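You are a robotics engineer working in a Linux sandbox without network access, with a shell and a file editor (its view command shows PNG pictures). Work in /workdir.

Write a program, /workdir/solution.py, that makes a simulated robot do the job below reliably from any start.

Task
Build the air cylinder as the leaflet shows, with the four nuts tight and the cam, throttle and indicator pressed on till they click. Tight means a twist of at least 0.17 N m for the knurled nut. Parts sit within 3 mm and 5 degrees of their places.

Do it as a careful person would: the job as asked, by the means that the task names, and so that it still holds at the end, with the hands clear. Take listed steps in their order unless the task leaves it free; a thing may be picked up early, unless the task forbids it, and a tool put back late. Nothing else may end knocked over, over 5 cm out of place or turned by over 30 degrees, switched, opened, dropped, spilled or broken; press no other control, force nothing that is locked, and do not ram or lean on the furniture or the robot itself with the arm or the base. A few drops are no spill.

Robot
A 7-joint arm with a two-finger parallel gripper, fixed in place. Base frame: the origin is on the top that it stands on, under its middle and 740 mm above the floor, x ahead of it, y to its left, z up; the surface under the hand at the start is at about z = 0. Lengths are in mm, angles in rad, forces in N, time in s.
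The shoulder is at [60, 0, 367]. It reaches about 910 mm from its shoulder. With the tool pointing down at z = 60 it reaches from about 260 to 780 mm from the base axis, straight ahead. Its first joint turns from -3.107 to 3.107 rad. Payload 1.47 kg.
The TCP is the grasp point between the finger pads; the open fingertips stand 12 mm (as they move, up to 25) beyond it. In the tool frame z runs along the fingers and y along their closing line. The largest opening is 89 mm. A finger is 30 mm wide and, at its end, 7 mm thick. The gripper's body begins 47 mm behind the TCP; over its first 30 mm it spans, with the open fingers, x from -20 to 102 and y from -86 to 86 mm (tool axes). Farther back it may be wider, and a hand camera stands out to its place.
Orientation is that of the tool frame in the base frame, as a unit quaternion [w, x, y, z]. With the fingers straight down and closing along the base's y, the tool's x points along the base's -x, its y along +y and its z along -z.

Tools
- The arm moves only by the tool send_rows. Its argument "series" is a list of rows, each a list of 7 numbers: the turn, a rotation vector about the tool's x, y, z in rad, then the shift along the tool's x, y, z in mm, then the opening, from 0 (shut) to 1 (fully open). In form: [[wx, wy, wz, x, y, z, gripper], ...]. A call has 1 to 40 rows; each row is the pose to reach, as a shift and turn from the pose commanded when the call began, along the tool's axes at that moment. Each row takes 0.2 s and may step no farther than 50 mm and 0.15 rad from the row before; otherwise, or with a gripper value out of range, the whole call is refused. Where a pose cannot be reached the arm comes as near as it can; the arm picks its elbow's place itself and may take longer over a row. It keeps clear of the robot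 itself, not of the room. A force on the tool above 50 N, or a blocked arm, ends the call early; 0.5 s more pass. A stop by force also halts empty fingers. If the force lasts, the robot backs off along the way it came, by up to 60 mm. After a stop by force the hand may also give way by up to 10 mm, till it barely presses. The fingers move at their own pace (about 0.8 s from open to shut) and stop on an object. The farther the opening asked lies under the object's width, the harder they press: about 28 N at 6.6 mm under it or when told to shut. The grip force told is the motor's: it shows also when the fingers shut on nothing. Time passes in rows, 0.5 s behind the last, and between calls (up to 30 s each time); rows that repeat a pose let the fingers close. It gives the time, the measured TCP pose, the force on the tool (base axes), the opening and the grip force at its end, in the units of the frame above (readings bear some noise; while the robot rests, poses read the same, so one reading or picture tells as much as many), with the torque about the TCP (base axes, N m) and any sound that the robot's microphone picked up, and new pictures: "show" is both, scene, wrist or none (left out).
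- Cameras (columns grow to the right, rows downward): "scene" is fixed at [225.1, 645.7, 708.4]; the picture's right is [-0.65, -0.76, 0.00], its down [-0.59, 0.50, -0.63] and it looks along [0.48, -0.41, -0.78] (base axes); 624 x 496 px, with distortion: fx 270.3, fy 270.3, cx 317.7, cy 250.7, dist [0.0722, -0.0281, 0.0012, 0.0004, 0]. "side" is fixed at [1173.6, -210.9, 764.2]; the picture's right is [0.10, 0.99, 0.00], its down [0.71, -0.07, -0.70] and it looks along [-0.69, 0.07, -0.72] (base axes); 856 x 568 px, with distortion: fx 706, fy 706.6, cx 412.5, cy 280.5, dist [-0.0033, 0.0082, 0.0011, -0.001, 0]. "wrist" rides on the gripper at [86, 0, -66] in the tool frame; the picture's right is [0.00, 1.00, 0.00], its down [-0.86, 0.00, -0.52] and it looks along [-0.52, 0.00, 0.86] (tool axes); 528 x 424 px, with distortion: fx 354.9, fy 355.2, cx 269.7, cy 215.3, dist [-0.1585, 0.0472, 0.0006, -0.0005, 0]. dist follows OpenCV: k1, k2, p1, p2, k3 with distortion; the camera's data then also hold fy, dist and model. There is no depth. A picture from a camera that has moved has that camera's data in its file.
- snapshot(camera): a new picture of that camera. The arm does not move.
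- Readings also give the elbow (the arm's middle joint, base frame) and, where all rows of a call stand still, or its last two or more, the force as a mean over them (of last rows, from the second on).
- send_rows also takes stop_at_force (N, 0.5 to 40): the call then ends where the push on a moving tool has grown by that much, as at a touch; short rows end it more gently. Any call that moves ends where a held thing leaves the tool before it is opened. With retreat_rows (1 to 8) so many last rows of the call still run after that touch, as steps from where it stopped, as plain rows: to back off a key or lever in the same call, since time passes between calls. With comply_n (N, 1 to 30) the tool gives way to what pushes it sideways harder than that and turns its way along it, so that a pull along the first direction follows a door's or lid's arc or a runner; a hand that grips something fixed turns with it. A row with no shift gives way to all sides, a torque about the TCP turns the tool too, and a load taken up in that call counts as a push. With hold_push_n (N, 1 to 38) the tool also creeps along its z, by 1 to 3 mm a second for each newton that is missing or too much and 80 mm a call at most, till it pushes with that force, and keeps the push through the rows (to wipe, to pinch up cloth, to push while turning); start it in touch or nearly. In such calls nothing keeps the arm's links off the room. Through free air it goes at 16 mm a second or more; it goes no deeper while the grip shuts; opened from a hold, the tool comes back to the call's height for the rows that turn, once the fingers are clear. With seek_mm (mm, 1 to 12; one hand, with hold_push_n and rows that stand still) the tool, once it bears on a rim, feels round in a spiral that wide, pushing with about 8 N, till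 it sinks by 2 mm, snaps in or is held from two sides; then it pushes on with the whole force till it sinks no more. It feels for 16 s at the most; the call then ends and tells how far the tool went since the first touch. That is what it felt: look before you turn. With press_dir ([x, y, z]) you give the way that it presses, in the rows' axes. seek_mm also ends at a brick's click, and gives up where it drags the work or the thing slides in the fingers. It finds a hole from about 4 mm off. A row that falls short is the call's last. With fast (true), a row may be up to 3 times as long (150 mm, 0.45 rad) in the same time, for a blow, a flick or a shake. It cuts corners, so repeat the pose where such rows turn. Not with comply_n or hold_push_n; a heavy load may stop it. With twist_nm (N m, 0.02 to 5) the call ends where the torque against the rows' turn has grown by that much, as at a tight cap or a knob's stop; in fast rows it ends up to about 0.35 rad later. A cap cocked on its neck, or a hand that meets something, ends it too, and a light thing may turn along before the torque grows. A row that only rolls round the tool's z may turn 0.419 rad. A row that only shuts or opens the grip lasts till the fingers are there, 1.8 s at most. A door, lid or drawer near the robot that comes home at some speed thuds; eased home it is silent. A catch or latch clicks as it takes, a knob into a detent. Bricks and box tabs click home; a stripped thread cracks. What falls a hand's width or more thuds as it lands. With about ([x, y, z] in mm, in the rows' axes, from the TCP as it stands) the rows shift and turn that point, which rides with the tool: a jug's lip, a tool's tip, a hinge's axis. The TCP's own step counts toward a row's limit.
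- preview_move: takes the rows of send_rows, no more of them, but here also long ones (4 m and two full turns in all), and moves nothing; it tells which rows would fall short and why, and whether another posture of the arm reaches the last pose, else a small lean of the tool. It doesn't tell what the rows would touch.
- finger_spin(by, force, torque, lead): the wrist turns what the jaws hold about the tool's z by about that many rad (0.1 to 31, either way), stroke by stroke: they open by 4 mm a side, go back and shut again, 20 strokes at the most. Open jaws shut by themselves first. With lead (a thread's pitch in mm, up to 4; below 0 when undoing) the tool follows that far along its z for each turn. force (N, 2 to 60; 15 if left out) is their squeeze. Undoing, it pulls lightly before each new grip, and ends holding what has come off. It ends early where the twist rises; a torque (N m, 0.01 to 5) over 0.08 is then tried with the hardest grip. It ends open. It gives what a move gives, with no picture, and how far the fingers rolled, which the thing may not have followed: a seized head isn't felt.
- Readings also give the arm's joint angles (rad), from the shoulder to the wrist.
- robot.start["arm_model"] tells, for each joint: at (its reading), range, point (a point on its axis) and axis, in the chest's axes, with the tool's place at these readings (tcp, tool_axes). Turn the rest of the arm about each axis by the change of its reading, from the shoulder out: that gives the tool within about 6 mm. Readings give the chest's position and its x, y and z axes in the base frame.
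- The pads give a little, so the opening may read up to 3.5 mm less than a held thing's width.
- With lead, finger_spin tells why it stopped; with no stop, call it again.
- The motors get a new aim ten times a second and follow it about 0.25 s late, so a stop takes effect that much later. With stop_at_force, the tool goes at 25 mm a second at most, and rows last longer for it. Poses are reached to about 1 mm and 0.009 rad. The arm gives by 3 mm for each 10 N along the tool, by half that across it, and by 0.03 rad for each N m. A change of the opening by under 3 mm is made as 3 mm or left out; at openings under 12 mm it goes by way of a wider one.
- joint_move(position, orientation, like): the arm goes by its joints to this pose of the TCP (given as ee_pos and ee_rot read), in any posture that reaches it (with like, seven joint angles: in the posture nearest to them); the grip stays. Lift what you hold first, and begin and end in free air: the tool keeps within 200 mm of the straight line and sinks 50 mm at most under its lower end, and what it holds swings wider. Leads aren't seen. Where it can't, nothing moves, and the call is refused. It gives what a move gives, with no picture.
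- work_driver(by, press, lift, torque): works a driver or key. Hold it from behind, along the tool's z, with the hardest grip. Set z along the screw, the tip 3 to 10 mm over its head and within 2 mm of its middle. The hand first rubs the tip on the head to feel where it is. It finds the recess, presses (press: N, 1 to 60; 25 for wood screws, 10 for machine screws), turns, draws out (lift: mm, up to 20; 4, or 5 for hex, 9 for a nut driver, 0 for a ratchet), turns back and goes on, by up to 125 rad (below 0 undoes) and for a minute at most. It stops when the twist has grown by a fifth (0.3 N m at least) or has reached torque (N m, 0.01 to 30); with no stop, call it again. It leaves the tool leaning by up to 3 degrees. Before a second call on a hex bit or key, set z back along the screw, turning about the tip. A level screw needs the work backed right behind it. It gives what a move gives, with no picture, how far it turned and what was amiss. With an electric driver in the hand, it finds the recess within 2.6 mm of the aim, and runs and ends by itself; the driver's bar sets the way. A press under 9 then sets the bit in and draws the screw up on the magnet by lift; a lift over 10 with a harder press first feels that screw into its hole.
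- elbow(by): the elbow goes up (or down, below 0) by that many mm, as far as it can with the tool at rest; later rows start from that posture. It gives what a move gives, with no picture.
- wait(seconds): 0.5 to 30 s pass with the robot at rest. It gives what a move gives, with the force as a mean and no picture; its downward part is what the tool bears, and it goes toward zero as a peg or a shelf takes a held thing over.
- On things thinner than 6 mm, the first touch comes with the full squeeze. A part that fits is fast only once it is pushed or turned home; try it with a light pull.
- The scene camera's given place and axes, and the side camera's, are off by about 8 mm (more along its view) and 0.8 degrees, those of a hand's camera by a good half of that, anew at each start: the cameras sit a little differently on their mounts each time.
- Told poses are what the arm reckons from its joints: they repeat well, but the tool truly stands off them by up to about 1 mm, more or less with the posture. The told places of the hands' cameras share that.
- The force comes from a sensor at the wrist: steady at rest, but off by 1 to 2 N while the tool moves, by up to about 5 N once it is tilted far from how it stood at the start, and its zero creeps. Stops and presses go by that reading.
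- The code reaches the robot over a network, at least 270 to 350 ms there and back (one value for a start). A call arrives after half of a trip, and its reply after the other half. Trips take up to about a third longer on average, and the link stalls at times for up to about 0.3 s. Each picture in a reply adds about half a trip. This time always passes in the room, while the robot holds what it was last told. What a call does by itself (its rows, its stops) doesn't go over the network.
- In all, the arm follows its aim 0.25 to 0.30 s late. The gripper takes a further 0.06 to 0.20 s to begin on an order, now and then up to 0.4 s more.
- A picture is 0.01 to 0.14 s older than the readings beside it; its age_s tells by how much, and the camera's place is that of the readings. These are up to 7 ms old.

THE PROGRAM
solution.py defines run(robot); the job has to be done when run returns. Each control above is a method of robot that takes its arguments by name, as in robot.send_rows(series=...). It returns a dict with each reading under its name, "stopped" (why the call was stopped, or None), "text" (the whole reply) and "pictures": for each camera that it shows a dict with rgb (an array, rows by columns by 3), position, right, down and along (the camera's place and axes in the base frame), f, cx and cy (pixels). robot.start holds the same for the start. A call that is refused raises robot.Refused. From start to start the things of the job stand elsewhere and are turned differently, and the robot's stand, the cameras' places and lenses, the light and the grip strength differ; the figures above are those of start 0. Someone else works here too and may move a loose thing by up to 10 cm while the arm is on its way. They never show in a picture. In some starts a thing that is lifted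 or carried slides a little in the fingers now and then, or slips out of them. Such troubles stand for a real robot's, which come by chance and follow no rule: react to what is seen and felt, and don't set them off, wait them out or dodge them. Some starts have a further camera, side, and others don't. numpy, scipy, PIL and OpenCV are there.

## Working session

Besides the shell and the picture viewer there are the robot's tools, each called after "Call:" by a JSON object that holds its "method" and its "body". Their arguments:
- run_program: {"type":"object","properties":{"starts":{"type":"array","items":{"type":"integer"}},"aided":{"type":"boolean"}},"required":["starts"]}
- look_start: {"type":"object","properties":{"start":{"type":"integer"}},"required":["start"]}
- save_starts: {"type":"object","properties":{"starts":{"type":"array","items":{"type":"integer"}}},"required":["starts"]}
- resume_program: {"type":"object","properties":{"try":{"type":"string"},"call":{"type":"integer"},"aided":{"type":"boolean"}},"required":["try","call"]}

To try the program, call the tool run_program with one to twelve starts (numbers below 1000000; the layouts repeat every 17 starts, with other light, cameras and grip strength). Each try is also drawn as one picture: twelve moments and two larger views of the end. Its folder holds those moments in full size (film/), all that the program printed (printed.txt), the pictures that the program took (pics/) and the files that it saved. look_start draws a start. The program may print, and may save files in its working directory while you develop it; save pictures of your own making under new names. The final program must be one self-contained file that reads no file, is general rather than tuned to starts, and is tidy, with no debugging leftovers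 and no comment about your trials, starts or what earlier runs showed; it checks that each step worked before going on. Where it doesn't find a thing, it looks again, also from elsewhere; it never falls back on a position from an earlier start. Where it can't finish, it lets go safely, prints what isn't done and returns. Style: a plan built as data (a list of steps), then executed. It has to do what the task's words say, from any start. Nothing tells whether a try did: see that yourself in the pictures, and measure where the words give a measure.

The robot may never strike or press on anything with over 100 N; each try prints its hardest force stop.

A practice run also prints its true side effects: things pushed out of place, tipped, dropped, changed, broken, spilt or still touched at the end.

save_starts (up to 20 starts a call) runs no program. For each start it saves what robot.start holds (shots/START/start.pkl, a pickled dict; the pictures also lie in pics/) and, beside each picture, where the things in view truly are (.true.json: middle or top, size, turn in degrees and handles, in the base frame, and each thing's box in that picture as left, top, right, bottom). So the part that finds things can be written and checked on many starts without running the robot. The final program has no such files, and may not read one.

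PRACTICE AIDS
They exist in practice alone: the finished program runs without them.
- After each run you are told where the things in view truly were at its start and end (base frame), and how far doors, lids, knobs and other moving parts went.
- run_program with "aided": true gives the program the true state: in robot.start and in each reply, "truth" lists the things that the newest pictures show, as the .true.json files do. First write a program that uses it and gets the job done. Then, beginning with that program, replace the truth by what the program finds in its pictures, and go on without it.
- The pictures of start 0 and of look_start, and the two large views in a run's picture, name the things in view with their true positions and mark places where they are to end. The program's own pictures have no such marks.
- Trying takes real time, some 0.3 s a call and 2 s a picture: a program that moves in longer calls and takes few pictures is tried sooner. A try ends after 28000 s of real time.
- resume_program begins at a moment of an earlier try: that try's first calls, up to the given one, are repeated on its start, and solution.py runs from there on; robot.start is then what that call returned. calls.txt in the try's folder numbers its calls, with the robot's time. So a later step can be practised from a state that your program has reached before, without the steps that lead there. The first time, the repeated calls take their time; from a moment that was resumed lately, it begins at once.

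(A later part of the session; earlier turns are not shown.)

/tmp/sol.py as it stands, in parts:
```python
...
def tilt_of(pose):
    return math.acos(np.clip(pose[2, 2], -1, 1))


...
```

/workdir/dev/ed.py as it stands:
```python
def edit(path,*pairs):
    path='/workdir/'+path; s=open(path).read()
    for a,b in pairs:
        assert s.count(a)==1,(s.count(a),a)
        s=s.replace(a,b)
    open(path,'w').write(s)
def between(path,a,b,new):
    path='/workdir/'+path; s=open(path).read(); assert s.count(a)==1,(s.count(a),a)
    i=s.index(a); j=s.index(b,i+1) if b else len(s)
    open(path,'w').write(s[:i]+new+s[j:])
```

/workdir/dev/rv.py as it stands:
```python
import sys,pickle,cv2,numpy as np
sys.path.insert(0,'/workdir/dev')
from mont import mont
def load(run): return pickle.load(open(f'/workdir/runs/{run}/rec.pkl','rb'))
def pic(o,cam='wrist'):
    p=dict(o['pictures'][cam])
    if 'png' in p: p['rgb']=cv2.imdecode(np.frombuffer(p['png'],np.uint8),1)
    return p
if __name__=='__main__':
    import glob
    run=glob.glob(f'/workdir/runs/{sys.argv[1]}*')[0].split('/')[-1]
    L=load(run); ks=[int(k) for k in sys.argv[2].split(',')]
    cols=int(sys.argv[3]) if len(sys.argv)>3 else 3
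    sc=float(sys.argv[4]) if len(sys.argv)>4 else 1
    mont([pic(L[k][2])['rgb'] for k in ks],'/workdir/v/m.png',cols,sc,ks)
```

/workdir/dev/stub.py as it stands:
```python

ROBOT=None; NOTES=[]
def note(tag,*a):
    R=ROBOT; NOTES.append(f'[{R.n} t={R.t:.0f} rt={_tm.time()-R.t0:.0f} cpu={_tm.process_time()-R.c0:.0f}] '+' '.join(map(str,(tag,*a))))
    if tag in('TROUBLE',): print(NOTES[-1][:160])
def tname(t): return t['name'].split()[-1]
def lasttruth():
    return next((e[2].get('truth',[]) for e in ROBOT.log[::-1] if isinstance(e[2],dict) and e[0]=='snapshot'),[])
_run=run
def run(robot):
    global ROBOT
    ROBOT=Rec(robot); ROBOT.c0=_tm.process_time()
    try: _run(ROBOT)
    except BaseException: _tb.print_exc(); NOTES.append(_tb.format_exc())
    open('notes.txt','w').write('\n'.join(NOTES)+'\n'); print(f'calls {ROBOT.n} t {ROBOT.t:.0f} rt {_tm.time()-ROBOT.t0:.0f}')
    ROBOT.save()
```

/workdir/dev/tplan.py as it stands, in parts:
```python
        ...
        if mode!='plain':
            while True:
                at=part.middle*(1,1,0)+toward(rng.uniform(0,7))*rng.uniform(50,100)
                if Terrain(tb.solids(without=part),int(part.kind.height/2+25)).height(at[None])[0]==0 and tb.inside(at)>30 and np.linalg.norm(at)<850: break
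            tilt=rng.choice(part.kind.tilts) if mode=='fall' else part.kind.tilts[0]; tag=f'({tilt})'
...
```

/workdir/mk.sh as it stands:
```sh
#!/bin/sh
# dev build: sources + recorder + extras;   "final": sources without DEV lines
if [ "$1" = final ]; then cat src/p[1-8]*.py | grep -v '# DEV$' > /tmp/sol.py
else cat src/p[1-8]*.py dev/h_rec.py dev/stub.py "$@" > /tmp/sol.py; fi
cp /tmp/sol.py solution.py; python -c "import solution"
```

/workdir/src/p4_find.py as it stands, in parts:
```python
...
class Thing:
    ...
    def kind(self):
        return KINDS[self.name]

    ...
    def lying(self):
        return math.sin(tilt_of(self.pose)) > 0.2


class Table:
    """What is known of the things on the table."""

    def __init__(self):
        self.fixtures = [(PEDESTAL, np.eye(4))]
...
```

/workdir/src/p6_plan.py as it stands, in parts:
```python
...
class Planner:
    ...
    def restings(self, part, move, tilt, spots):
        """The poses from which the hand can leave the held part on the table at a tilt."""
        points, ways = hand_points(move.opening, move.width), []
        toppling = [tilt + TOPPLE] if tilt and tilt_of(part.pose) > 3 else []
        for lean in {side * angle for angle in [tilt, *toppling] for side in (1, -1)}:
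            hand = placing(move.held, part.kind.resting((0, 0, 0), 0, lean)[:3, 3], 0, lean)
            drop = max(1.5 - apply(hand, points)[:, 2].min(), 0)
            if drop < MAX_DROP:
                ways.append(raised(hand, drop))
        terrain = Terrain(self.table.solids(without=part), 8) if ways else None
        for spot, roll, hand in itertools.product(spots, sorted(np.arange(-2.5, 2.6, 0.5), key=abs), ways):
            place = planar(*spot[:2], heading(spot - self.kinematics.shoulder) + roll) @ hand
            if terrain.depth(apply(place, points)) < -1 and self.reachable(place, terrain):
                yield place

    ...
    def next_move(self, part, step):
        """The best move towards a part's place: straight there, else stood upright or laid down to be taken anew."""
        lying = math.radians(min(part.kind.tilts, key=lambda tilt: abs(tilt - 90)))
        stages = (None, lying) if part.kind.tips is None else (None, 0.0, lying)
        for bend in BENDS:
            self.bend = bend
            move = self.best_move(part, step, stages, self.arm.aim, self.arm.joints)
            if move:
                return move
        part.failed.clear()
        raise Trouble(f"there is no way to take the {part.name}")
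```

```bash
cd /workdir; cat > /tmp/e1.py <<'EOF'
from ed import *
edit('src/p6_plan.py',
("if tilt and tilt_of(part.pose) > 3 else []","if 0 < tilt < math.pi and part.upended else []"),
("""        stages = (None, lying) if part.kind.tips is None else (None, 0.0, lying)
""","""        stages = [None] + [0.0] * (part.kind.tips is not None) + [lying] + [math.pi] * part.upended
"""))
edit('src/p4_find.py',
("""        return math.sin(tilt_of(self.pose)) > 0.2

""","""        return math.sin(tilt_of(self.pose)) > 0.2

    @property
    def upended(self):
        return tilt_of(self.pose) > 3

"""))
edit('dev/tplan.py',("            while True:\n","            for n in range(400):\n"),("int(part.kind.height/2+25)","int(part.kind.height/2+25-n/8)"))
EOF
PYTHONPATH=dev python /tmp/e1.py; ./mk.sh; (timeout 560 python dev/tplan.py fall 0 1 2 3 4 5 6 7 8 > /tmp/fa.txt 2>&1 &) ; timeout 560 python dev/tplan.py fall 9 10 11 12 13 14 15 16 > /tmp/fb.txt 2>&1; sleep 5; cat /tmp/fa.txt /tmp/fb.txt | grep -E "^---|FAIL|Error|[0-9]{2}\.[0-9]s" | cut -c1-260
```

```text
--- 0
   cap (90) [r761 psi0.6 p15 w76 e0 -> r682 psi2.0 p15 B 15.5s] [r679 psi-1.1 p75 w76 e0 -> r680 psi-1.5 p-15 0.5s] [r680 psi0.1 p0 w76 e0 -> r558 psi-0.1 p0 0.1s]
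   bush (180) [r747 psi0.0 p15 w22 e0 -> r682 psi0.0 p15 13.4s] [r669 psi0.0 p53 w22 e0 -> r681 psi-1.5 p-20 1.7s] [r679 psi1.6 p-23 w22 e0 -> r669 psi-1.0 p67 0.3s] [r680 psi0.0 p0 w22 e0 -> r558 psi-0.1 p0 0.1s]
--- 1
--- 2
--- 3
   cap (90) FAIL at [ 740. -351.   38.] r764 tilt 1.57 (2.2s)
--- 4
   cap (90) FAIL at [ 571. -532.   38.] r735 tilt 1.57 (2.4s)
--- 5
--- 6
   cap (90) FAIL at [818.  83.  38.] r778 tilt 1.57 (26.8s)
--- 9
   cap (180) FAIL at [ 719. -202.   18.] r689 tilt 3.14 (37.3s)
--- 10
   barrel (90) FAIL at [ 675. -505.   24.] r799 tilt 1.57 (7.1s)
--- 11
   nut (180) [r275 psi1.8 p53 w22 e0 -> r382 psi-1.5 p-20 10.8s] [r383 psi-1.9 p60 w22 e0 -> r398 psi0.0 p-30 1.0s] [r380 psi0.0 p0 w22 e0 -> r582 psi-0.2 p0 0.0s]
--- 12
--- 13
--- 14
   cap (90) FAIL at [786. 309.  38.] r783 tilt 1.57 (1.8s)
   cam (180) [r349 psi1.5 p60 w22 e0 -> r387 psi-1.0 p-13 12.4s] [r379 psi-1.6 p60 w22 e0 -> r398 psi0.0 p-30 1.3s] [r380 psi0.0 p0 w22 e0 -> r501 psi-0.2 p0 0.0s]
--- 15
--- 16
   cap (90) FAIL at [ 625. -546.   38.] r779 tilt 1.57 (2.2s)
   indicator (90) FAIL at [ 320. -261.    8.] r357 tilt 1.57 (29.9s)
```

```bash
cd /workdir; ./mk.sh; tail -5 solution.py
```

```text
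    ROBOT=Rec(robot); ROBOT.c0=_tm.process_time()
    try: _run(ROBOT)
    except BaseException: _tb.print_exc(); NOTES.append(_tb.format_exc())
    open('notes.txt','w').write('\n'.join(NOTES)+'\n'); print(f'calls {ROBOT.n} t {ROBOT.t:.0f} rt {_tm.time()-ROBOT.t0:.0f}')
    ROBOT.save()
```

Call:
{"method": "run_program", "body": {"starts": [136,144,148,149,150,152], "aided": true}}

```text
start 136: the program ran to its end; ended at 1001 s after 435 calls; force stops 0; side effects: none; picture: runs/020_start136/film.png
truly, at the start (base frame, mm): cylinder base middle [489.0, -360.0, 63.0], turned 133.0 degrees; cylinder barrel middle [678.0, -519.0, 35.0], turned -114.0 degrees; piston middle [350.0, -295.0, 64.0], turned -42.0 degrees; stop sleeve middle [628.0, -200.0, 10.0], turned -99.0 degrees; return spring middle [615.0, -293.0, 22.0], turned -82.0 degrees; front cap middle [726.0, -375.0, 18.0], turned 68.0 degrees; guide bush middle [568.0, -479.0, 12.0], turned -132.0 degrees; knurled nut middle [453.0, -139.0, 9.0], turned -21.0 degrees; knurled nut middle [231.0, 64.0, 9.0], turned -161.0 degrees; knurled nut middle [347.0, 47.0, 9.0], turned -86.0 degrees; knurled nut middle [363.0, -8.0, 9.0], turned 138.0 degrees; trip cam middle [291.0, -176.0, 12.0], turned 5.0 degrees; air throttle middle [434.0, -5.0, 9.0], turned -28.0 degrees; pressure indicator middle [384.0, -103.0, 8.0], turned -105.0 degrees; leaflet middle [246.0, -436.0, 133.0], turned 145.0 degrees; fitting holder middle [258.0, -95.0, 9.0], turned 135.0 degrees
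truly, at the end (base frame, mm): cylinder base middle [489.0, -360.0, 63.0], turned 133.0 degrees; cylinder barrel middle [728.0, -599.0, 35.0], turned -117.0 degrees; piston middle [350.0, -295.0, 64.0], turned -42.0 degrees; stop sleeve middle [628.0, -200.0, 10.0], turned -99.0 degrees; return spring middle [615.0, -293.0, 22.0], turned -82.0 degrees; front cap middle [726.0, -375.0, 18.0], turned 68.0 degrees; guide bush middle [568.0, -479.0, 12.0], turned -132.0 degrees; knurled nut middle [453.0, -139.0, 9.0], turned -21.0 degrees; knurled nut middle [231.0, 64.0, 9.0], turned -161.0 degrees; knurled nut middle [347.0, 47.0, 9.0], turned -86.0 degrees; knurled nut middle [363.0, -8.0, 9.0], turned 138.0 degrees; trip cam middle [291.0, -176.0, 12.0], turned 5.0 degrees; air throttle middle [434.0, -5.0, 9.0], turned -28.0 degrees; pressure indicator middle [384.0, -103.0, 8.0], turned -105.0 degrees
[111 t=261 rt=218 cpu=34] TROUBLE the barrel is nowhere to be seen
[191 t=448 rt=347 cpu=50] TROUBLE the barrel is nowhere to be seen
[271 t=631 rt=473 cpu=66] TROUBLE the barrel is nowhere to be seen
[351 t=810 rt=615 cpu=79] TROUBLE the barrel is nowhere to be seen
[431 t=995 rt=736 cpu=94] TROUBLE the barrel is nowhere to be seen
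Gave up on 'set in: barrel': the barrel is nowhere to be seen.
Not done: set in: barrel; set in: piston; set in: sleeve; set in: spring; set in: cap; screw on: nut; screw on: nut; screw on: nut; screw on: nut; tighten: nuts; set in: bush; press on: cam; press on: throttle; press on: indicator; stand back: cylinder
calls 435 t 1001 rt 739

start 144: the program ran to its end; ended at 1354 s after 554 calls; force stops 0; side effects: none; picture: runs/020_start144/film.png
truly, at the start (base frame, mm): cylinder base middle [472.0, 34.0, 63.0], turned 176.0 degrees; cylinder barrel middle [777.0, -19.0, 35.0], turned 66.0 degrees; piston middle [645.0, 170.0, 64.0], turned 124.0 degrees; stop sleeve middle [745.0, -107.0, 10.0], turned 0.0 degrees; return spring middle [542.0, -85.0, 22.0], turned -154.0 degrees; front cap middle [842.0, 169.0, 18.0], turned -93.0 degrees; guide bush middle [594.0, 79.0, 12.0], turned 74.0 degrees; knurled nut middle [516.0, 226.0, 9.0], turned 23.0 degrees; knurled nut middle [370.0, 18.0, 9.0], turned -151.0 degrees; knurled nut middle [459.0, 160.0, 9.0], turned 7.0 degrees; knurled nut middle [583.0, 36.0, 9.0], turned 34.0 degrees; trip cam middle [296.0, 182.0, 12.0], turned 138.0 degrees; air throttle middle [240.0, 205.0, 9.0], turned -158.0 degrees; pressure indicator middle [354.0, -72.0, 8.0], turned 137.0 degrees; leaflet middle [334.0, -247.0, 133.0], turned -176.0 degrees; fitting holder middle [250.0, -35.0, 9.0], turned 180.0 degrees
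truly, at the end (base frame, mm): cylinder base middle [473.0, 32.0, 63.0], turned 174.0 degrees; cylinder barrel middle [472.0, 17.0, 65.0], turned 62.0 degrees; piston middle [472.0, 17.0, 99.0], turned 102.0 degrees; stop sleeve middle [472.0, 17.0, 61.0], turned -4.0 degrees; return spring middle [473.0, 16.0, 73.0], turned -143.0 degrees; front cap middle [472.0, 17.0, 112.0], turned -96.0 degrees; guide bush middle [472.0, 17.0, 128.0], turned 61.0 degrees; knurled nut middle [502.0, 43.0, 122.0], turned -38.0 degrees; knurled nut middle [446.0, 48.0, 122.0], turned -134.0 degrees; knurled nut middle [497.0, -13.0, 122.0], turned -39.0 degrees; knurled nut middle [441.0, -8.0, 122.0], turned 2.0 degrees; trip cam middle [472.0, 17.0, 165.0], turned 98.0 degrees; air throttle middle [499.0, 77.0, 56.0], turned 102.0 degrees; pressure indicator middle [456.0, 81.0, 53.0], turned 83.0 degrees; leaflet middle [334.0, -247.0, 133.0], turned -176.0 degrees; fitting holder middle [250.0, -35.0, 9.0], turned 180.0 degrees
The air cylinder is built.
calls 554 t 1354 rt 1382

start 148: the program ran to its end; ended at 1475 s after 601 calls; force stops 0; side effects: pressed on walls with the arm or base; picture: runs/020_start148/film.png
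truly, at the start (base frame, mm): cylinder base middle [405.0, -158.0, 63.0], turned -108.0 degrees; cylinder barrel middle [596.0, -143.0, 35.0], turned -56.0 degrees; piston middle [716.0, -440.0, 64.0], turned 129.0 degrees; stop sleeve middle [497.0, -337.0, 10.0], turned -116.0 degrees; return spring middle [814.0, -355.0, 22.0], turned -56.0 degrees; front cap middle [632.0, -338.0, 18.0], turned 168.0 degrees; guide bush middle [458.0, 65.0, 12.0], turned 28.0 degrees; knurled nut middle [573.0, -218.0, 9.0], turned 27.0 degrees; knurled nut middle [386.0, 9.0, 9.0], turned 157.0 degrees; knurled nut middle [272.0, 207.0, 9.0], turned -147.0 degrees; knurled nut middle [544.0, 25.0, 9.0], turned -114.0 degrees; trip cam middle [296.0, 50.0, 12.0], turned 33.0 degrees; air throttle middle [507.0, -18.0, 9.0], turned -88.0 degrees; pressure indicator middle [412.0, 111.0, 8.0], turned 39.0 degrees; fitting holder middle [293.0, -60.0, 9.0], turned 135.0 degrees
truly, at the end (base frame, mm): cylinder base middle [403.0, -166.0, 63.0], turned -117.0 degrees; cylinder barrel middle [416.0, -173.0, 65.0], turned -69.0 degrees; piston middle [416.0, -173.0, 99.0], turned 136.0 degrees; stop sleeve middle [416.0, -173.0, 61.0], turned 177.0 degrees; return spring middle [417.0, -174.0, 73.0], turned -87.0 degrees; front cap middle [416.0, -173.0, 112.0], turned 152.0 degrees; guide bush middle [416.0, -173.0, 128.0], turned -12.0 degrees; knurled nut middle [454.0, -161.0, 122.0], turned -5.0 degrees; knurled nut middle [378.0, -185.0, 122.0], turned 105.0 degrees; knurled nut middle [404.0, -135.0, 122.0], turned 115.0 degrees; knurled nut middle [428.0, -211.0, 122.0], turned -176.0 degrees; trip cam middle [416.0, -173.0, 165.0], turned 63.0 degrees; air throttle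 middle [371.0, -125.0, 56.0], turned 143.0 degrees; pressure indicator middle [351.0, -164.0, 53.0], turned -180.0 degrees; leaflet middle [339.0, -411.0, 133.0], turned 141.0 degrees; fitting holder middle [293.0, -60.0, 9.0], turned 135.0 degrees
[279 t=670 rt=779 cpu=24] TROUBLE the nut is not in its place
The air cylinder is built.
calls 601 t 1475 rt 1798

start 149: the program ran to its end; ended at 1864 s after 720 calls; force stops 0; side effects: none; picture: runs/020_start149/film.png
truly, at the start (base frame, mm): cylinder base middle [420.0, -308.0, 63.0], turned -64.0 degrees; cylinder barrel middle [562.0, -266.0, 35.0], turned -62.0 degrees; piston middle [488.0, -481.0, 64.0], turned 76.0 degrees; stop sleeve middle [258.0, -210.0, 10.0], turned -120.0 degrees; return spring middle [247.0, -321.0, 22.0], turned -148.0 degrees; front cap middle [642.0, -328.0, 18.0], turned -3.0 degrees; guide bush middle [333.0, -411.0, 12.0], turned -12.0 degrees; knurled nut middle [459.0, -158.0, 9.0], turned -33.0 degrees; knurled nut middle [522.0, -139.0, 9.0], turned 157.0 degrees; knurled nut middle [335.0, -182.0, 9.0], turned 23.0 degrees; knurled nut middle [343.0, -10.0, 9.0], turned -52.0 degrees; trip cam middle [334.0, -82.0, 12.0], turned 26.0 degrees; air throttle middle [377.0, -140.0, 9.0], turned -105.0 degrees; pressure indicator middle [412.0, -49.0, 8.0], turned -178.0 degrees; leaflet middle [207.0, -513.0, 133.0], turned 138.0 degrees; fitting holder middle [187.0, -166.0, 9.0], turned 135.0 degrees
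truly, at the end (base frame, mm): cylinder base middle [416.0, -305.0, 63.0], turned -67.0 degrees; cylinder barrel middle [430.0, -299.0, 65.0], turned -101.0 degrees; piston middle [430.0, -299.0, 99.0], turned 57.0 degrees; stop sleeve middle [430.0, -299.0, 61.0], turned -136.0 degrees; return spring middle [431.0, -300.0, 73.0], turned -154.0 degrees; front cap middle [431.0, -298.0, 112.0], turned -67.0 degrees; guide bush middle [430.0, -299.0, 128.0], turned -25.0 degrees; knurled nut middle [445.0, -262.0, 122.0], turned -107.0 degrees; knurled nut middle [467.0, -314.0, 122.0], turned 65.0 degrees; knurled nut middle [415.0, -336.0, 122.0], turned -72.0 degrees; knurled nut middle [393.0, -284.0, 122.0], turned -143.0 degrees; trip cam middle [430.0, -299.0, 165.0], turned -25.0 degrees; air throttle middle [364.0, -303.0, 56.0], turned -49.0 degrees; pressure indicator middle [381.0, -343.0, 53.0], turned -133.0 degrees; leaflet middle [207.0, -513.0, 133.0], turned 138.0 degrees; fitting holder middle [187.0, -166.0, 9.0], turned 135.0 degrees
[432 t=1133 rt=1319 cpu=27] TROUBLE the nuts do not stay tight
[575 t=1525 rt=1733 cpu=32] TROUBLE the arm did not get there: it fell short
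[582 t=1548 rt=1747 cpu=33] TROUBLE the throttle is not in its place
The air cylinder is built.
calls 720 t 1864 rt 1985

start 150: the program ran to its end; ended at 1619 s after 661 calls; force stops 0; side effects: none; picture: runs/020_start150/film.png
truly, at the start (base frame, mm): cylinder base middle [538.0, 158.0, 63.0], turned -173.0 degrees; cylinder barrel middle [631.0, 305.0, 35.0], turned -65.0 degrees; piston middle [908.0, 207.0, 64.0], turned -17.0 degrees; stop sleeve middle [666.0, 124.0, 10.0], turned 28.0 degrees; return spring middle [774.0, 7.0, 22.0], turned -22.0 degrees; front cap middle [726.0, 233.0, 18.0], turned -96.0 degrees; guide bush middle [795.0, -55.0, 12.0], turned -24.0 degrees; knurled nut middle [199.0, 152.0, 9.0], turned -141.0 degrees; knurled nut middle [403.0, 136.0, 9.0], turned 105.0 degrees; knurled nut middle [335.0, 213.0, 9.0], turned -40.0 degrees; knurled nut middle [346.0, 319.0, 9.0], turned 62.0 degrees; trip cam middle [313.0, 124.0, 12.0], turned -156.0 degrees; air throttle middle [417.0, 202.0, 9.0], turned -147.0 degrees; pressure indicator middle [183.0, 231.0, 8.0], turned -167.0 degrees; fitting holder middle [250.0, 65.0, 9.0], turned 180.0 degrees; leaflet middle [395.0, -141.0, 133.0], turned 165.0 degrees
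truly, at the end (base frame, mm): cylinder base middle [538.0, 157.0, 63.0], turned -174.0 degrees; cylinder barrel middle [540.0, 142.0, 65.0], turned -87.0 degrees; piston middle [540.0, 141.0, 99.0], turned -24.0 degrees; stop sleeve middle [540.0, 141.0, 61.0], turned 175.0 degrees; return spring middle [540.0, 142.0, 73.0], turned -9.0 degrees; front cap middle [540.0, 142.0, 112.0], turned -84.0 degrees; guide bush middle [540.0, 141.0, 128.0], turned -18.0 degrees; knurled nut middle [565.0, 173.0, 122.0], turned 145.0 degrees; knurled nut middle [571.0, 117.0, 122.0], turned 101.0 degrees; knurled nut middle [509.0, 167.0, 122.0], turned -110.0 degrees; knurled nut middle [515.0, 111.0, 122.0], turned -14.0 degrees; trip cam middle [540.0, 141.0, 165.0], turned -175.0 degrees; air throttle middle [555.0, 206.0, 56.0], turned 92.0 degrees; pressure indicator middle [511.0, 201.0, 53.0], turned 40.0 degrees; leaflet middle [395.0, -141.0, 133.0], turned 165.0 degrees; fitting holder middle [250.0, 65.0, 9.0], turned 180.0 degrees
[86 t=202 rt=188 cpu=34] TROUBLE the sleeve slipped out
[187 t=421 rt=360 cpu=41] TROUBLE the nut slipped out
The air cylinder is built.
calls 661 t 1619 rt 1729

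start 152: the program ran to its end; ended at 1342 s after 541 calls; force stops 0; side effects: none; picture: runs/020_start152/film.png
truly, at the start (base frame, mm): cylinder base middle [512.0, -274.0, 63.0], turned 50.0 degrees; cylinder barrel middle [439.0, -372.0, 35.0], turned -135.0 degrees; piston middle [652.0, -240.0, 64.0], turned -157.0 degrees; stop sleeve middle [496.0, -99.0, 10.0], turned 135.0 degrees; return spring middle [457.0, -143.0, 22.0], turned -25.0 degrees; front cap middle [552.0, -581.0, 18.0], turned -3.0 degrees; guide bush middle [703.0, -389.0, 12.0], turned 68.0 degrees; knurled nut middle [196.0, 71.0, 9.0], turned 27.0 degrees; knurled nut middle [264.0, -74.0, 9.0], turned 43.0 degrees; knurled nut middle [328.0, 22.0, 9.0], turned -112.0 degrees; knurled nut middle [385.0, -153.0, 9.0], turned 179.0 degrees; trip cam middle [347.0, -32.0, 12.0], turned -43.0 degrees; air throttle middle [290.0, -293.0, 9.0], turned 37.0 degrees; pressure indicator middle [283.0, -205.0, 8.0], turned 55.0 degrees; fitting holder middle [223.0, -131.0, 9.0], turned 135.0 degrees
truly, at the end (base frame, mm): cylinder base middle [510.0, -273.0, 63.0], turned 50.0 degrees; cylinder barrel middle [498.0, -263.0, 65.0], turned -130.0 degrees; piston middle [498.0, -263.0, 99.0], turned -178.0 degrees; stop sleeve middle [499.0, -262.0, 61.0], turned 98.0 degrees; return spring middle [499.0, -264.0, 73.0], turned -47.0 degrees; front cap middle [498.0, -263.0, 112.0], turned 50.0 degrees; guide bush middle [498.0, -263.0, 128.0], turned 60.0 degrees; knurled nut middle [502.0, -303.0, 122.0], turned -61.0 degrees; knurled nut middle [538.0, -260.0, 122.0], turned -56.0 degrees; knurled nut middle [494.0, -224.0, 122.0], turned 170.0 degrees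; knurled nut middle [459.0, -267.0, 122.0], turned 167.0 degrees; trip cam middle [498.0, -263.0, 165.0], turned -75.0 degrees; air throttle middle [532.0, -320.0, 56.0], turned -89.0 degrees; pressure indicator middle [560.0, -286.0, 53.0], turned -54.0 degrees; leaflet middle [171.0, -455.0, 133.0], turned 133.0 degrees; fitting holder middle [223.0, -131.0, 9.0], turned 135.0 degrees
The air cylinder is built.
calls 541 t 1342 rt 1440
```

```bash
cd /workdir; head -40 runs/020_start136/notes.txt | cut -c1-260; cat dev/data.py; cat dev/dump.py
```

```text
[17 t=33 rt=28 cpu=1] leaflet 1.5072014331817627 Fit(x=array([0.25, 4.04, 0.02]), match=0.5275336612354625, count=352)
[17 t=33 rt=28 cpu=2] fixtures 0.7737378256661551
[27 t=52 rt=44 cpu=5] calib 5 Fit(x=array([-1.3 , -2.01, -1.37,  0.01, -0.  ,  0.01,  6.46,  8.28, -0.01]), match=0.6813218081236568, count=4188)
[27 t=52 rt=49 cpu=7] stock holder [(array([258., -95.,   9.]), array([1.26, 0.8 , 0.87, 5.  ]))]
[27 t=52 rt=50 cpu=8] stock cap [(array([ 727., -374.,   17.]), array([1.37, 0.93, 0.87, 3.  ]))]
[27 t=52 rt=53 cpu=9] stock piston [(array([ 350., -295.,   64.]), array([1.27, 0.88, 0.72, 8.  ]))]
[27 t=52 rt=54 cpu=9] stock cam [(array([ 292., -176.,   12.]), array([1.14, 0.78, 0.67, 5.  ]))]
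[27 t=52 rt=55 cpu=10] stock sleeve [(array([ 629., -200.,   10.]), array([1.14, 0.66, 0.89, 7.  ]))]
[27 t=52 rt=55 cpu=10] stock barrel [(array([ 679., -519.,   35.]), array([1.23, 0.9 , 0.65, 3.  ]))]
[27 t=52 rt=57 cpu=11] stock indicator [(array([ 384., -102.,    8.]), array([0.98, 0.67, 0.57, 6.  ]))]
[27 t=52 rt=62 cpu=14] stock throttle [(array([435.,  -5.,   9.]), array([1.12, 0.77, 0.64, 8.  ]))]
[27 t=52 rt=63 cpu=14] stock bush [(array([ 569., -479.,   12.]), array([1.33, 0.88, 0.84, 6.  ]))]
[27 t=52 rt=64 cpu=15] stock spring [(array([ 616., -293.,   20.]), array([1.17, 0.87, 0.53, 9.  ]))]
[27 t=52 rt=68 cpu=17] stock nut [(array([363.,  -7.,   8.]), array([1.27, 0.85, 0.77, 7.  ])), (array([348.,  48.,   8.]), array([1.18, 0.8 , 0.7 , 6.  ])), (array([ 454., -138.,    8.]), array([1.18, 0.74, 0.82, 8.  ])), (array([231.,  65.,   8.]), array([1.
[27 t=52 rt=68 cpu=17] DONE survey: table None
[28 t=69 rt=75 cpu=18] move barrel [802.31  -0.7   49.75   0.     0.52] [674.37  -0.36  49.75   0.     0.52] False
[30 t=74 rt=79 cpu=18] spot barrel [-0.64  0.57  0.  ] 0.6 0.45565576850807965
[33 t=82 rt=84 cpu=18] spot barrel [-0.01 -0.49  0.  ] 0.03 0.0
[33 t=82 rt=84 cpu=18] not taken  62.9
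[38 t=88 rt=90 cpu=20] examined barrel [ 728.8  -599.48   35.  ] (np.float64(0.9557890409789364), np.float64(0.7074542897327707), 0.6966695024923313, 1) []
[40 t=95 rt=95 cpu=21] examined barrel [ 728.86 -600.12   35.  ] (np.float64(1.1483298432239333), np.float64(0.9128829826504246), 0.6708937211470171, 1) []
[83 t=203 rt=174 cpu=30] examined barrel [ 741.33 -623.9    23.5 ] (np.float64(0.8866707993013171), np.float64(0.8348723519826181), 0.4035968946373981, 1) []
[111 t=261 rt=218 cpu=34] TROUBLE the barrel is nowhere to be seen
[115 t=271 rt=224 cpu=34] refind [(0.73, array([-0.53, -1.14,  1.4 ])), (0.73, array([-0.52, -1.13,  1.41]))]
[115 t=271 rt=224 cpu=34] base Fit(x=array([ 0.74,  0.68, -0.  ]), match=0.6925042855996209, count=511)
[118 t=277 rt=229 cpu=36] examined barrel [ 728.8  -599.56   35.  ] (np.float64(0.9527079527196837), np.float64(0.719304347826087), 0.6668072097871932, 1) []
[120 t=284 rt=235 cpu=37] examined barrel [ 728.78 -601.     35.  ] (np.float64(1.1527881823627202), np.float64(0.9124815361890695), 0.6806132923473012, 1) []
[191 t=448 rt=347 cpu=50] TROUBLE the barrel is nowhere to be seen
[195 t=458 rt=352 cpu=51] refind [(0.73, array([-0.98, -0.44,  1.5 ])), (0.73, array([-0.96, -0.4 ,  1.42]))]
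[195 t=458 rt=352 cpu=51] base Fit(x=array([ 0.71,  0.64, -0.  ]), match=0.702462708716299, count=510)
[198 t=462 rt=357 cpu=53] examined barrel [ 728.73 -599.45   35.  ] (np.float64(0.9423177509083748), np.float64(0.7076271186440678), 0.6693812645286139, 1) []
[200 t=470 rt=362 cpu=55] examined barrel [ 728.99 -600.75   35.  ] (np.float64(1.1468241428622405), np.float64(0.9152854511970534), 0.663077383330374, 1) []
[243 t=576 rt=430 cpu=63] examined barrel [ 741.   -623.01   23.5 ] (np.float64(0.8885554741206719), np.float64(0.8509933774834437), 0.3751241932744565, 1) []
[271 t=631 rt=473 cpu=66] TROUBLE the barrel is nowhere to be seen
[275 t=641 rt=479 cpu=66] refind [(0.74, array([-0.39, -0.44,  1.56])), (0.74, array([-0.39, -0.5 ,  1.62]))]
[275 t=641 rt=479 cpu=66] base Fit(x=array([ 0.75,  0.74, -0.  ]), match=0.7036781460631127, count=510)
[278 t=645 rt=484 cpu=68] examined barrel [ 728.45 -599.45   35.  ] (np.float64(0.9462002299936928), np.float64(0.7331688403242862), 0.6260627793388133, 1) []
[280 t=652 rt=489 cpu=69] examined barrel [ 728.72 -600.56   35.  ] (np.float64(1.1463841919861906), np.float64(0.9126106194690266), 0.6675471450343277, 1) []
[351 t=810 rt=615 cpu=79] TROUBLE the barrel is nowhere to be seen
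[355 t=820 rt=622 cpu=79] refind [(0.75, array([-0.86, -0.87,  1.55])), (0.75, array([-0.85, -0.85,  1.54]))]
"""Offline views of recorded runs, with a calibrated mount and the truth."""
import sys,os,pickle,glob,time
sys.path.insert(0,'/workdir/dev')
from rv import load,pic,mont
SRC=os.environ.get('SRC','p1_geom p2_shape p3_view p4_find p5_arm p6_plan p7_look p8_job').split()
for n in SRC: exec(compile(open(f'/workdir/src/{n}.py').read(),f'/workdir/src/{n}.py','exec'))
np.set_printoptions(precision=2,suppress=True,linewidth=200)
def note(*a): pass
RUNS=['016_start0','016_start3']+[f'018_start{s}' for s in (102,*range(104,115))]
def tname(t): return t['name'].split()[-1]
def tpose(t):
    x,y,_=t['centre']; P=planar(x,y,math.radians(t['yaw']))
    if tname(t)=='base': return P@planar(0,15)
    if tname(t)=='leaflet': return P@planar(0,-96)
    k=KINDS[tname(t)]; tilt=math.radians(min(k.tilts,key=lambda d:abs(d-t['tilt'])))
    return k.resting((x,y,t['foot_top_z'][0] if t['foot_top_z'][0]>3 else 0),math.radians(t['yaw']),tilt)
def shots(run):
    """light list of (k, picture with png, tcp, gap, truth), and the start"""
    f=f'/workdir/cache/{run}_s.pkl'
    if os.path.exists(f): return pickle.load(open(f,'rb'))
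    L=load(run); out=[]
    for k,(n,kw,o) in enumerate(L):
        if not isinstance(o,dict): continue
        if 'ee_pos' in o: last=o
        if n=='snapshot': out.append((k,o['pictures']['wrist'],np.array(last['ee_pos']),last['finger_gap'],o.get('truth')))
    start={k:v for k,v in L[0][2].items() if k!='pictures'}
    pickle.dump((out,start),open(f,'wb')); return out,start
def views(run,n=None,calibrated=True,cam=None):
    cam=cam or Camera()
    if calibrated: cam.mount=mount_of(run)[0]
    for s in shots(run)[0][:n]:
        p=dict(s[1]); p['rgb']=cv2.imdecode(np.frombuffer(p['png'],np.uint8),1)
        v=cam.view(p,s[2],s[3]); v.k=s[0]; v.truth=s[4]; v.rgb=p['rgb']; v.gap=s[3]
        yield v
class R_: pass
def mkjob(run):
    r=R_(); r.start=shots(run)[1]; return Job(r)
def mount_of(run): return pickle.load(open(f'/workdir/cache/{run}_mount.pkl','rb'))
PAL=dict(table=(0,70,0),glass=(0,200,255),blue=(0,0,255),teal=(0,255,170),red=(255,0,0),yellow=(255,255,0),orange=(255,128,0),bronze=(150,80,60),grey=(140,140,140),dark=(110,0,130),white=(255,255,255))
def labels(v):
    o=np.zeros_like(v.rgb)
    for c,col in PAL.items(): o[v.shows(c)]=col
    return o
import sys,glob; sys.path.insert(0,'/workdir/dev')
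from rv import *
np.set_printoptions(precision=2,suppress=True,linewidth=200)
run=glob.glob(f'/workdir/runs/{sys.argv[1]}*')[0].split('/')[-1]
L=load(run); names=sys.argv[4].split(',') if len(sys.argv)>4 else []
for k in range(int(sys.argv[2]),min(int(sys.argv[3])+1,len(L))):
    n,kw,o=L[k]
    if isinstance(o,str): print(k,n,o); continue
    tr=[(t['name'].split()[-1],t['centre'],t['yaw'],t['tilt'],t['foot_top_z']) for t in o.get('truth',[]) if t['name'].split()[-1] in names and (not t['name'].endswith('nut') or t['centre'][2]>12)]
    if n=='snapshot': print(k,'snap',tr); continue
    print(k,n[:4],{a[:5]:b for a,b in kw.items() if a!='series'},(len(kw['series']),*np.round(kw['series'][-1],2)[[2,5,6]].tolist()) if 'series' in kw else '',o['ee_pos'],o['force'],o['moment'],o['finger_gap'],(o['stopped'] or '')[:30],o.get('heard') or '')
```

View /workdir/runs/020_start136/film.png

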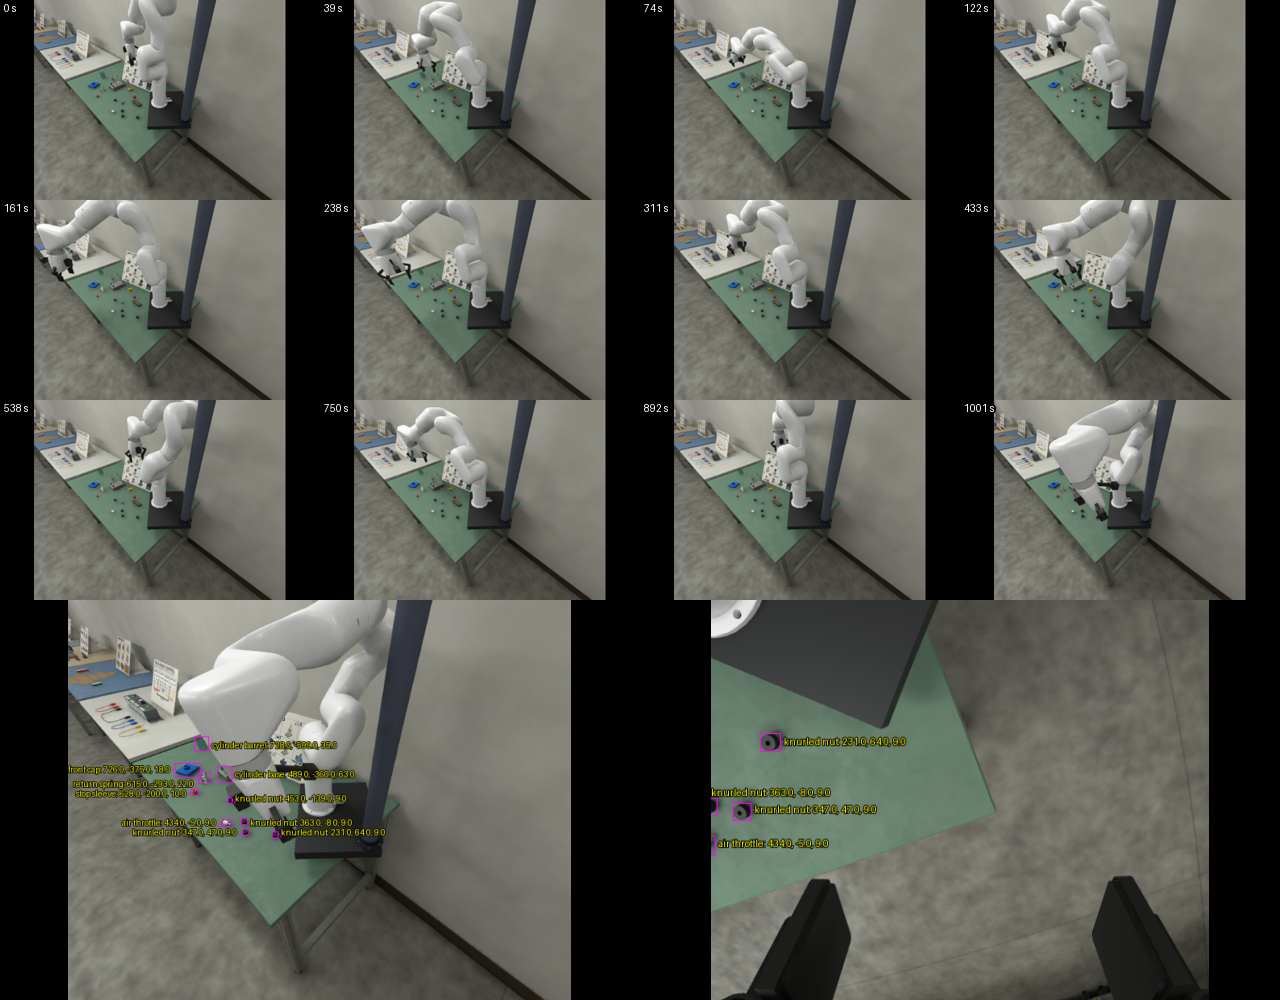

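```bash
cd /workdir; grep -vE "stock|stroke|seated|\] base |\] held " runs/020_start148/notes.txt | cut -c1-200
```

```text
[19 t=36 rt=28 cpu=1] leaflet 1.6417465209960938 Fit(x=array([19.37,  3.55,  0.02]), match=0.5808314472510856, count=403)
[19 t=36 rt=28 cpu=2] fixtures 0.7343115327027988
[29 t=54 rt=46 cpu=4] calib 5 Fit(x=array([-2.26, -2.26,  3.53,  0.  ,  0.  ,  0.01, -2.29,  1.48,  0.  ]), match=0.625188915259964, count=4717)
[29 t=54 rt=61 cpu=14] DONE survey: table None
[30 t=68 rt=67 cpu=14] move barrel [555.03  -0.26  71.25  -0.     0.  ] [394.63  -0.42 101.25   0.11   0.  ] True
[32 t=73 rt=70 cpu=14] spot barrel [-0.19 -0.8  -0.  ] 0.54 0.8470340962167212
[35 t=81 rt=75 cpu=15] spot barrel [0.14 0.35 0.  ] 0.42 0.9479729981725282
[36 t=84 rt=77 cpu=15] H [-0.05  0.   71.1 ] [ 0.    0.   71.25] 46.7
[44 t=100 rt=91 cpu=15] probe [ 0.43 -0.14 30.1 ] [-0.6  0.3 -0.1]
[47 t=104 rt=94 cpu=15] DONE set in: barrel None
[48 t=106 rt=95 cpu=15] move piston [784.52  -0.59  61.31   0.     0.52] [673.47  -0.36  61.31   0.     0.52] False
[50 t=109 rt=98 cpu=15] spot piston [-1.2 -0.3  0. ] 0.8 0.7742651136993899
[53 t=118 rt=102 cpu=15] spot piston [ 0.16 -0.02  0.  ] 0.8 0.971121029141507
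[54 t=120 rt=103 cpu=15] H [-24.94   0.    56.03] [-25.    -0.    56.36] 10.1
[63 t=137 rt=114 cpu=16] move piston [679.87  -0.36 117.05   0.     0.  ] [394.68  -0.42 152.05   0.11   0.  ] True
[65 t=140 rt=116 cpu=16] spot piston [-0.09 -0.06 -0.  ] 0.72 0.9335027530707327
[68 t=146 rt=121 cpu=16] spot piston [ 0.13 -0.23 -0.  ] 0.67 0.95198973042362
[69 t=148 rt=122 cpu=16] H [ -0.08  -0.   117.1 ] [  0.     0.   117.05] 10.1
[77 t=169 rt=140 cpu=16] probe [-0.27  0.26 34.3 ] [-0.4  0.  -0.5]
[80 t=173 rt=143 cpu=16] DONE set in: piston None
[81 t=175 rt=144 cpu=16] move sleeve [552.97  -0.66  32.19   0.     0.  ] [394.48  -0.42 129.19   0.11   0.  ] True
[83 t=177 rt=146 cpu=16] spot sleeve [-0.88  1.1   0.  ] 0.88 0.889207258834766
[86 t=186 rt=152 cpu=17] spot sleeve [-0.3   0.21  0.  ] 0.0 0.0
[86 t=186 rt=152 cpu=17] not taken  35.9
[93 t=196 rt=161 cpu=18] examined sleeve [ 548.95 -407.75   10.  ] (np.float64(1.0984099122354156), np.float64(0.8384099122354156), 0.72, 1) [(array([ 548.62, -407.84,   10.  ]), 0.0, (np.float64(1.24
[94 t=199 rt=163 cpu=18] move sleeve [636.4   -0.7   32.19   0.9    0.  ] [394.48  -0.42 129.19   0.11   0.  ] True
[96 t=201 rt=165 cpu=18] spot sleeve [0.06 0.06 0.  ] 0.84 0.8848368522072937
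[99 t=210 rt=170 cpu=18] spot sleeve [-0.29 -0.25  0.  ] 0.62 0.941063829787234
[100 t=213 rt=171 cpu=18] H [ 0.06  0.   32.4 ] [ 0.    0.   32.19] 19.2
[108 t=234 rt=198 cpu=18] probe [-0.41  0.16 94.8 ] [-0.5  0.3 -0.6]
[111 t=238 rt=201 cpu=18] DONE set in: sleeve None
[112 t=239 rt=203 cpu=20] move spring [824.76  -0.44  31.81   0.     0.79] [672.28  -0.35  31.81  -0.51   0.79] False
[114 t=244 rt=207 cpu=20] spot spring [ 0.32 -0.65 -0.  ] 0.91 0.5198002140563682
[117 t=253 rt=212 cpu=20] spot spring [-0.15  0.12 -0.  ] 0.73 0.6810610346344836
[118 t=256 rt=214 cpu=20] H [-16.84  -0.    28.81] [-16.97   0.    29.43] 35.5
[127 t=271 rt=228 cpu=20] move spring [680.47  -0.36  49.46   0.     0.  ] [394.87  -0.42 128.46   0.11   0.  ] True
[129 t=274 rt=230 cpu=20] spot spring [-0.94  0.02 -0.  ] 0.48 0.8475263584752636
[132 t=283 rt=236 cpu=21] spot spring [-0.95  0.32  0.  ] 0.56 0.8630054315027158
[133 t=285 rt=238 cpu=21] H [-0.81  0.   50.5 ] [ 0.    0.   50.46] 35.5
[142 t=308 rt=261 cpu=21] probe [ 0.09 -0.26 75.9 ] [-0.5 -0.1 -1. ]
[145 t=312 rt=264 cpu=21] DONE set in: spring None
[146 t=314 rt=266 cpu=21] move cap [665.02  -0.53  24.93   0.32   0.  ] [394.77  -0.42 119.93   0.11   0.  ] True
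[148 t=317 rt=268 cpu=21] spot cap [-1.09 -0.61  0.  ] 0.92 0.9678068410462777
[151 t=326 rt=273 cpu=21] spot cap [-0.28 -0.05 -0.  ] 0.62 0.594523017974869
[152 t=329 rt=276 cpu=21] H [-0.7 -0.  25.6] [ 0.    0.   24.93] 76.0
[160 t=347 rt=296 cpu=22] probe [  0.84  -0.5  120.6 ] [ 0.  -0.1 -2.8]
[161 t=353 rt=302 cpu=22] push [-0.33  0.58 94.8 ] [-1.8  0.3  2. ]
[164 t=357 rt=306 cpu=22] DONE set in: cap None
[165 t=359 rt=307 cpu=22] move nut [557.76  -0.4   32.16   0.     0.  ] [420.38  -0.35 152.16   0.04   0.  ] True
[167 t=361 rt=309 cpu=22] spot nut [-0.88  0.22 -0.  ] 0.78 0.8003748828491096
[170 t=370 rt=315 cpu=22] spot nut [-0.   0.2 -0. ] 0.73 0.8370530357571394
[171 t=373 rt=317 cpu=22] H [-0.26  0.   32.3 ] [ 0.    0.   32.16] 21.7
[179 t=386 rt=328 cpu=23] probe [-28.3   27.88 125.  ] [-0.6 -0.1 -0.3]
[180 t=388 rt=331 cpu=23] push [-27.94  27.28 119.9 ] [-1.  -0.1 -0.1]
[213 t=474 rt=428 cpu=23] DONE screw on: nut None
[214 t=476 rt=429 cpu=23] move nut [326.     0.03  32.16  -0.     0.  ] [371.64  -0.51 152.16   0.2    0.  ] True
[216 t=478 rt=431 cpu=23] spot nut [-0.4   0.51 -0.  ] 0.65 0.7870722433460076
[219 t=488 rt=436 cpu=23] spot nut [ 0.96  0.33 -0.  ] 0.55 0.7957446808510639
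[220 t=490 rt=438 cpu=23] H [ 1.32  0.   32.4 ] [ 0.    0.   32.16] 22.0
[228 t=504 rt=453 cpu=23] probe [ 28.07 -27.67 120.5 ] [-0.5 -0.5 -0.1]
[279 t=670 rt=779 cpu=24] TROUBLE the nut is not in its place
[283 t=676 rt=783 cpu=24] refind [(0.75, array([10.4 , -0.41,  0.1 ])), (0.39, array([ 8.82,  0.65, -3.25]))]
[293 t=695 rt=806 cpu=25] DONE screw on: nut None
[294 t=697 rt=807 cpu=25] move nut [483.81   0.05  32.16   0.     0.  ] [423.89  -0.52 152.16   0.05   0.  ] True
[296 t=702 rt=811 cpu=25] spot nut [ 0.49 -0.37 -0.  ] 0.7 0.8114285714285714
[299 t=712 rt=818 cpu=25] spot nut [-0.2  -0.01 -0.  ] 0.55 0.7766642806012884
[300 t=714 rt=819 cpu=25] H [ 0.28  0.   32.  ] [ 0.    0.   32.16] 22.0
[308 t=729 rt=838 cpu=25] probe [ 27.86  27.43 120.  ] [-0.2  0.3 -0.9]
[337 t=801 rt=959 cpu=26] DONE screw on: nut None
[338 t=804 rt=961 cpu=26] move nut [295.67   0.78  32.16   0.     0.  ] [370.02  -0.37 152.16  -0.1    0.  ] True
[340 t=808 rt=964 cpu=26] spot nut [ 0.01  0.65 -0.  ] 0.66 0.7904306220095694
[343 t=817 rt=968 cpu=26] spot nut [ 0.02  0.34 -0.  ] 0.41 0.6982035928143713
[344 t=819 rt=970 cpu=26] H [ 0.08  0.   32.5 ] [ 0.    0.   32.16] 21.7
[352 t=835 rt=988 cpu=26] probe [-28.67 -27.93 124.7 ] [-0.3  0.3 -1.2]
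[353 t=838 rt=994 cpu=26] push [-29.23 -28.23 119.9 ] [ 0.1  0.6 -0.7]
[386 t=920 rt=1175 cpu=27] DONE screw on: nut None
[398 t=965 rt=1248 cpu=27] twist (-28, 28) 1.9561206044059007  32.5
[405 t=988 rt=1278 cpu=27] twist (28, -28) 0.027329094378009344 the twist at the wrist rose to the torque asked for 32.5
[450 t=1090 rt=1428 cpu=27] twist (28, 28) 9.306200233462626 the twist at the wrist rose to the torque asked for 32.5
[457 t=1112 rt=1458 cpu=27] twist (-28, -28) 0.037821887926810405 the twist at the wrist rose to the torque asked for 32.5
[464 t=1136 rt=1484 cpu=28] twist (-28, 28) 0.03995613074945403 the twist at the wrist rose to the torque asked for 32.5
[471 t=1158 rt=1507 cpu=28] twist (28, -28) 0.03125006076623382 the twist at the wrist rose to the torque asked for 33.6
[478 t=1183 rt=1535 cpu=28] twist (28, 28) 0.04935226577871932 the twist at the wrist rose to the torque asked for 33.6
[485 t=1206 rt=1561 cpu=28] twist (-28, -28) 0.020027059642159006 the twist at the wrist rose to the torque asked for 32.5
[486 t=1207 rt=1562 cpu=28] DONE tighten: nuts None
[487 t=1209 rt=1563 cpu=28] move bush [403.26   0.16  39.16  -0.     0.  ] [396.14  -0.45 155.16  -0.02   0.  ] True
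[489 t=1212 rt=1566 cpu=28] spot bush [ 0.04  0.13 -0.  ] 0.78 0.9304495335029687
[492 t=1221 rt=1572 cpu=28] spot bush [ 0.26  0.04 -0.  ] 0.7 0.8625177954037014
[493 t=1223 rt=1573 cpu=28] H [ 0.54  0.   39.4 ] [ 0.    0.   39.16] 22.0
[501 t=1240 rt=1591 cpu=29] probe [ -0.33  -0.08 128.  ] [-0.5 -0.7 -1.3]
[502 t=1243 rt=1596 cpu=29] push [ -0.06  -0.11 116.3 ] [-0.9  0.9 -0.9]
[505 t=1246 rt=1600 cpu=29] DONE set in: bush None
[506 t=1248 rt=1601 cpu=29] move cam [240.86   0.21  28.16  -1.2    0.  ] [396.11  -0.45 182.16  -0.02   0.  ] True
[508 t=1251 rt=1603 cpu=29] spot cam [-0.18  0.38 -0.  ] 0.74 0.88909426987061
[511 t=1260 rt=1608 cpu=29] spot cam [ 0.55 -0.02 -0.  ] 0.33 0.8538238141335914
[512 t=1263 rt=1609 cpu=29] H [ 0.83 -0.   28.  ] [ 0.    0.   28.16] 22.0
[520 t=1277 rt=1623 cpu=29] probe [ -0.2    0.46 155.02] [-0.8  0.2  0.4]
[524 t=1285 rt=1629 cpu=30] touch 1.4413601349978933 [-0.6 -0.4  0. ]
[525 t=1288 rt=1638 cpu=30] pressed 0.14136013499788191 [-0.6 -0.2  1.1] 1
[528 t=1291 rt=1641 cpu=30] DONE press on: cam None
[529 t=1293 rt=1644 cpu=31] move throttle [447.75  -0.05  26.75  -1.48   0.  ] [443.51  -0.06  26.75   0.5    0.  ] False
[531 t=1297 rt=1647 cpu=31] spot throttle [ 0.02 -0.07 -0.  ] 0.61 0.856868193590794
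[534 t=1307 rt=1654 cpu=32] spot throttle [ 0.13 -0.32 -0.  ] 0.4 0.7816692928366736
[535 t=1309 rt=1655 cpu=32] H [-28.16   0.    17.21] [-28.    0.   18.2] 16.7
[544 t=1325 rt=1667 cpu=32] move throttle [455.46  -0.04  28.15  -2.66   1.05] [319.34  -0.35  78.41   2.49  -0.52] True
[546 t=1332 rt=1672 cpu=32] spot throttle [ 0.6  -3.64 -0.  ] 0.65 0.8567733867644343
[549 t=1341 rt=1679 cpu=32] spot throttle [ 0.03 -0.09 -0.  ] 0.3 0.8116932924248837
[550 t=1344 rt=1680 cpu=32] H [ 3.93  0.   45.68] [ 3.73 -0.   45.66] 16.7
[559 t=1366 rt=1704 cpu=33] probe [-21.6  -60.82  44.42] [ 0.5  0.8 -0.2]
[560 t=1368 rt=1708 cpu=33] push [-22.01 -61.53  37.27] [ 1.5 -0.2 -0.5]
[564 t=1385 rt=1721 cpu=33] touch 1.5413601349978734 [ 0.   0.  -0.6]
[565 t=1388 rt=1727 cpu=33] pressed 0.1413601349978677 [-0.6  0.  -0.2] 1
[570 t=1394 rt=1733 cpu=33] DONE press on: throttle None
[571 t=1396 rt=1734 cpu=33] move indicator [388.32   0.33  28.6   -2.79   1.05] [316.9   -0.55  77.56  -2.55  -0.52] True
[573 t=1402 rt=1739 cpu=33] spot indicator [ 0.21  0.23 -0.  ] 0.49 0.8617393204413855
[576 t=1412 rt=1746 cpu=34] spot indicator [-0.07  0.26 -0.  ] 0.39 0.865548167340996
[577 t=1414 rt=1748 cpu=34] H [ 2.15  0.   45.55] [ 2.44  0.   45.42] 16.0
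[585 t=1432 rt=1767 cpu=34] probe [ 22.09 -62.74  35.62] [-0.5 -0.2 -0.2]
[590 t=1452 rt=1780 cpu=34] touch 1.6413601349978677 [ 0.  -0.4 -1.1]
[591 t=1455 rt=1784 cpu=34] pressed 0.04136013499787339 [-0.7 -0.4  0.2] 1
[594 t=1458 rt=1787 cpu=34] DONE press on: indicator None
[601 t=1475 rt=1798 cpu=35] DONE stand back: cylinder None
```

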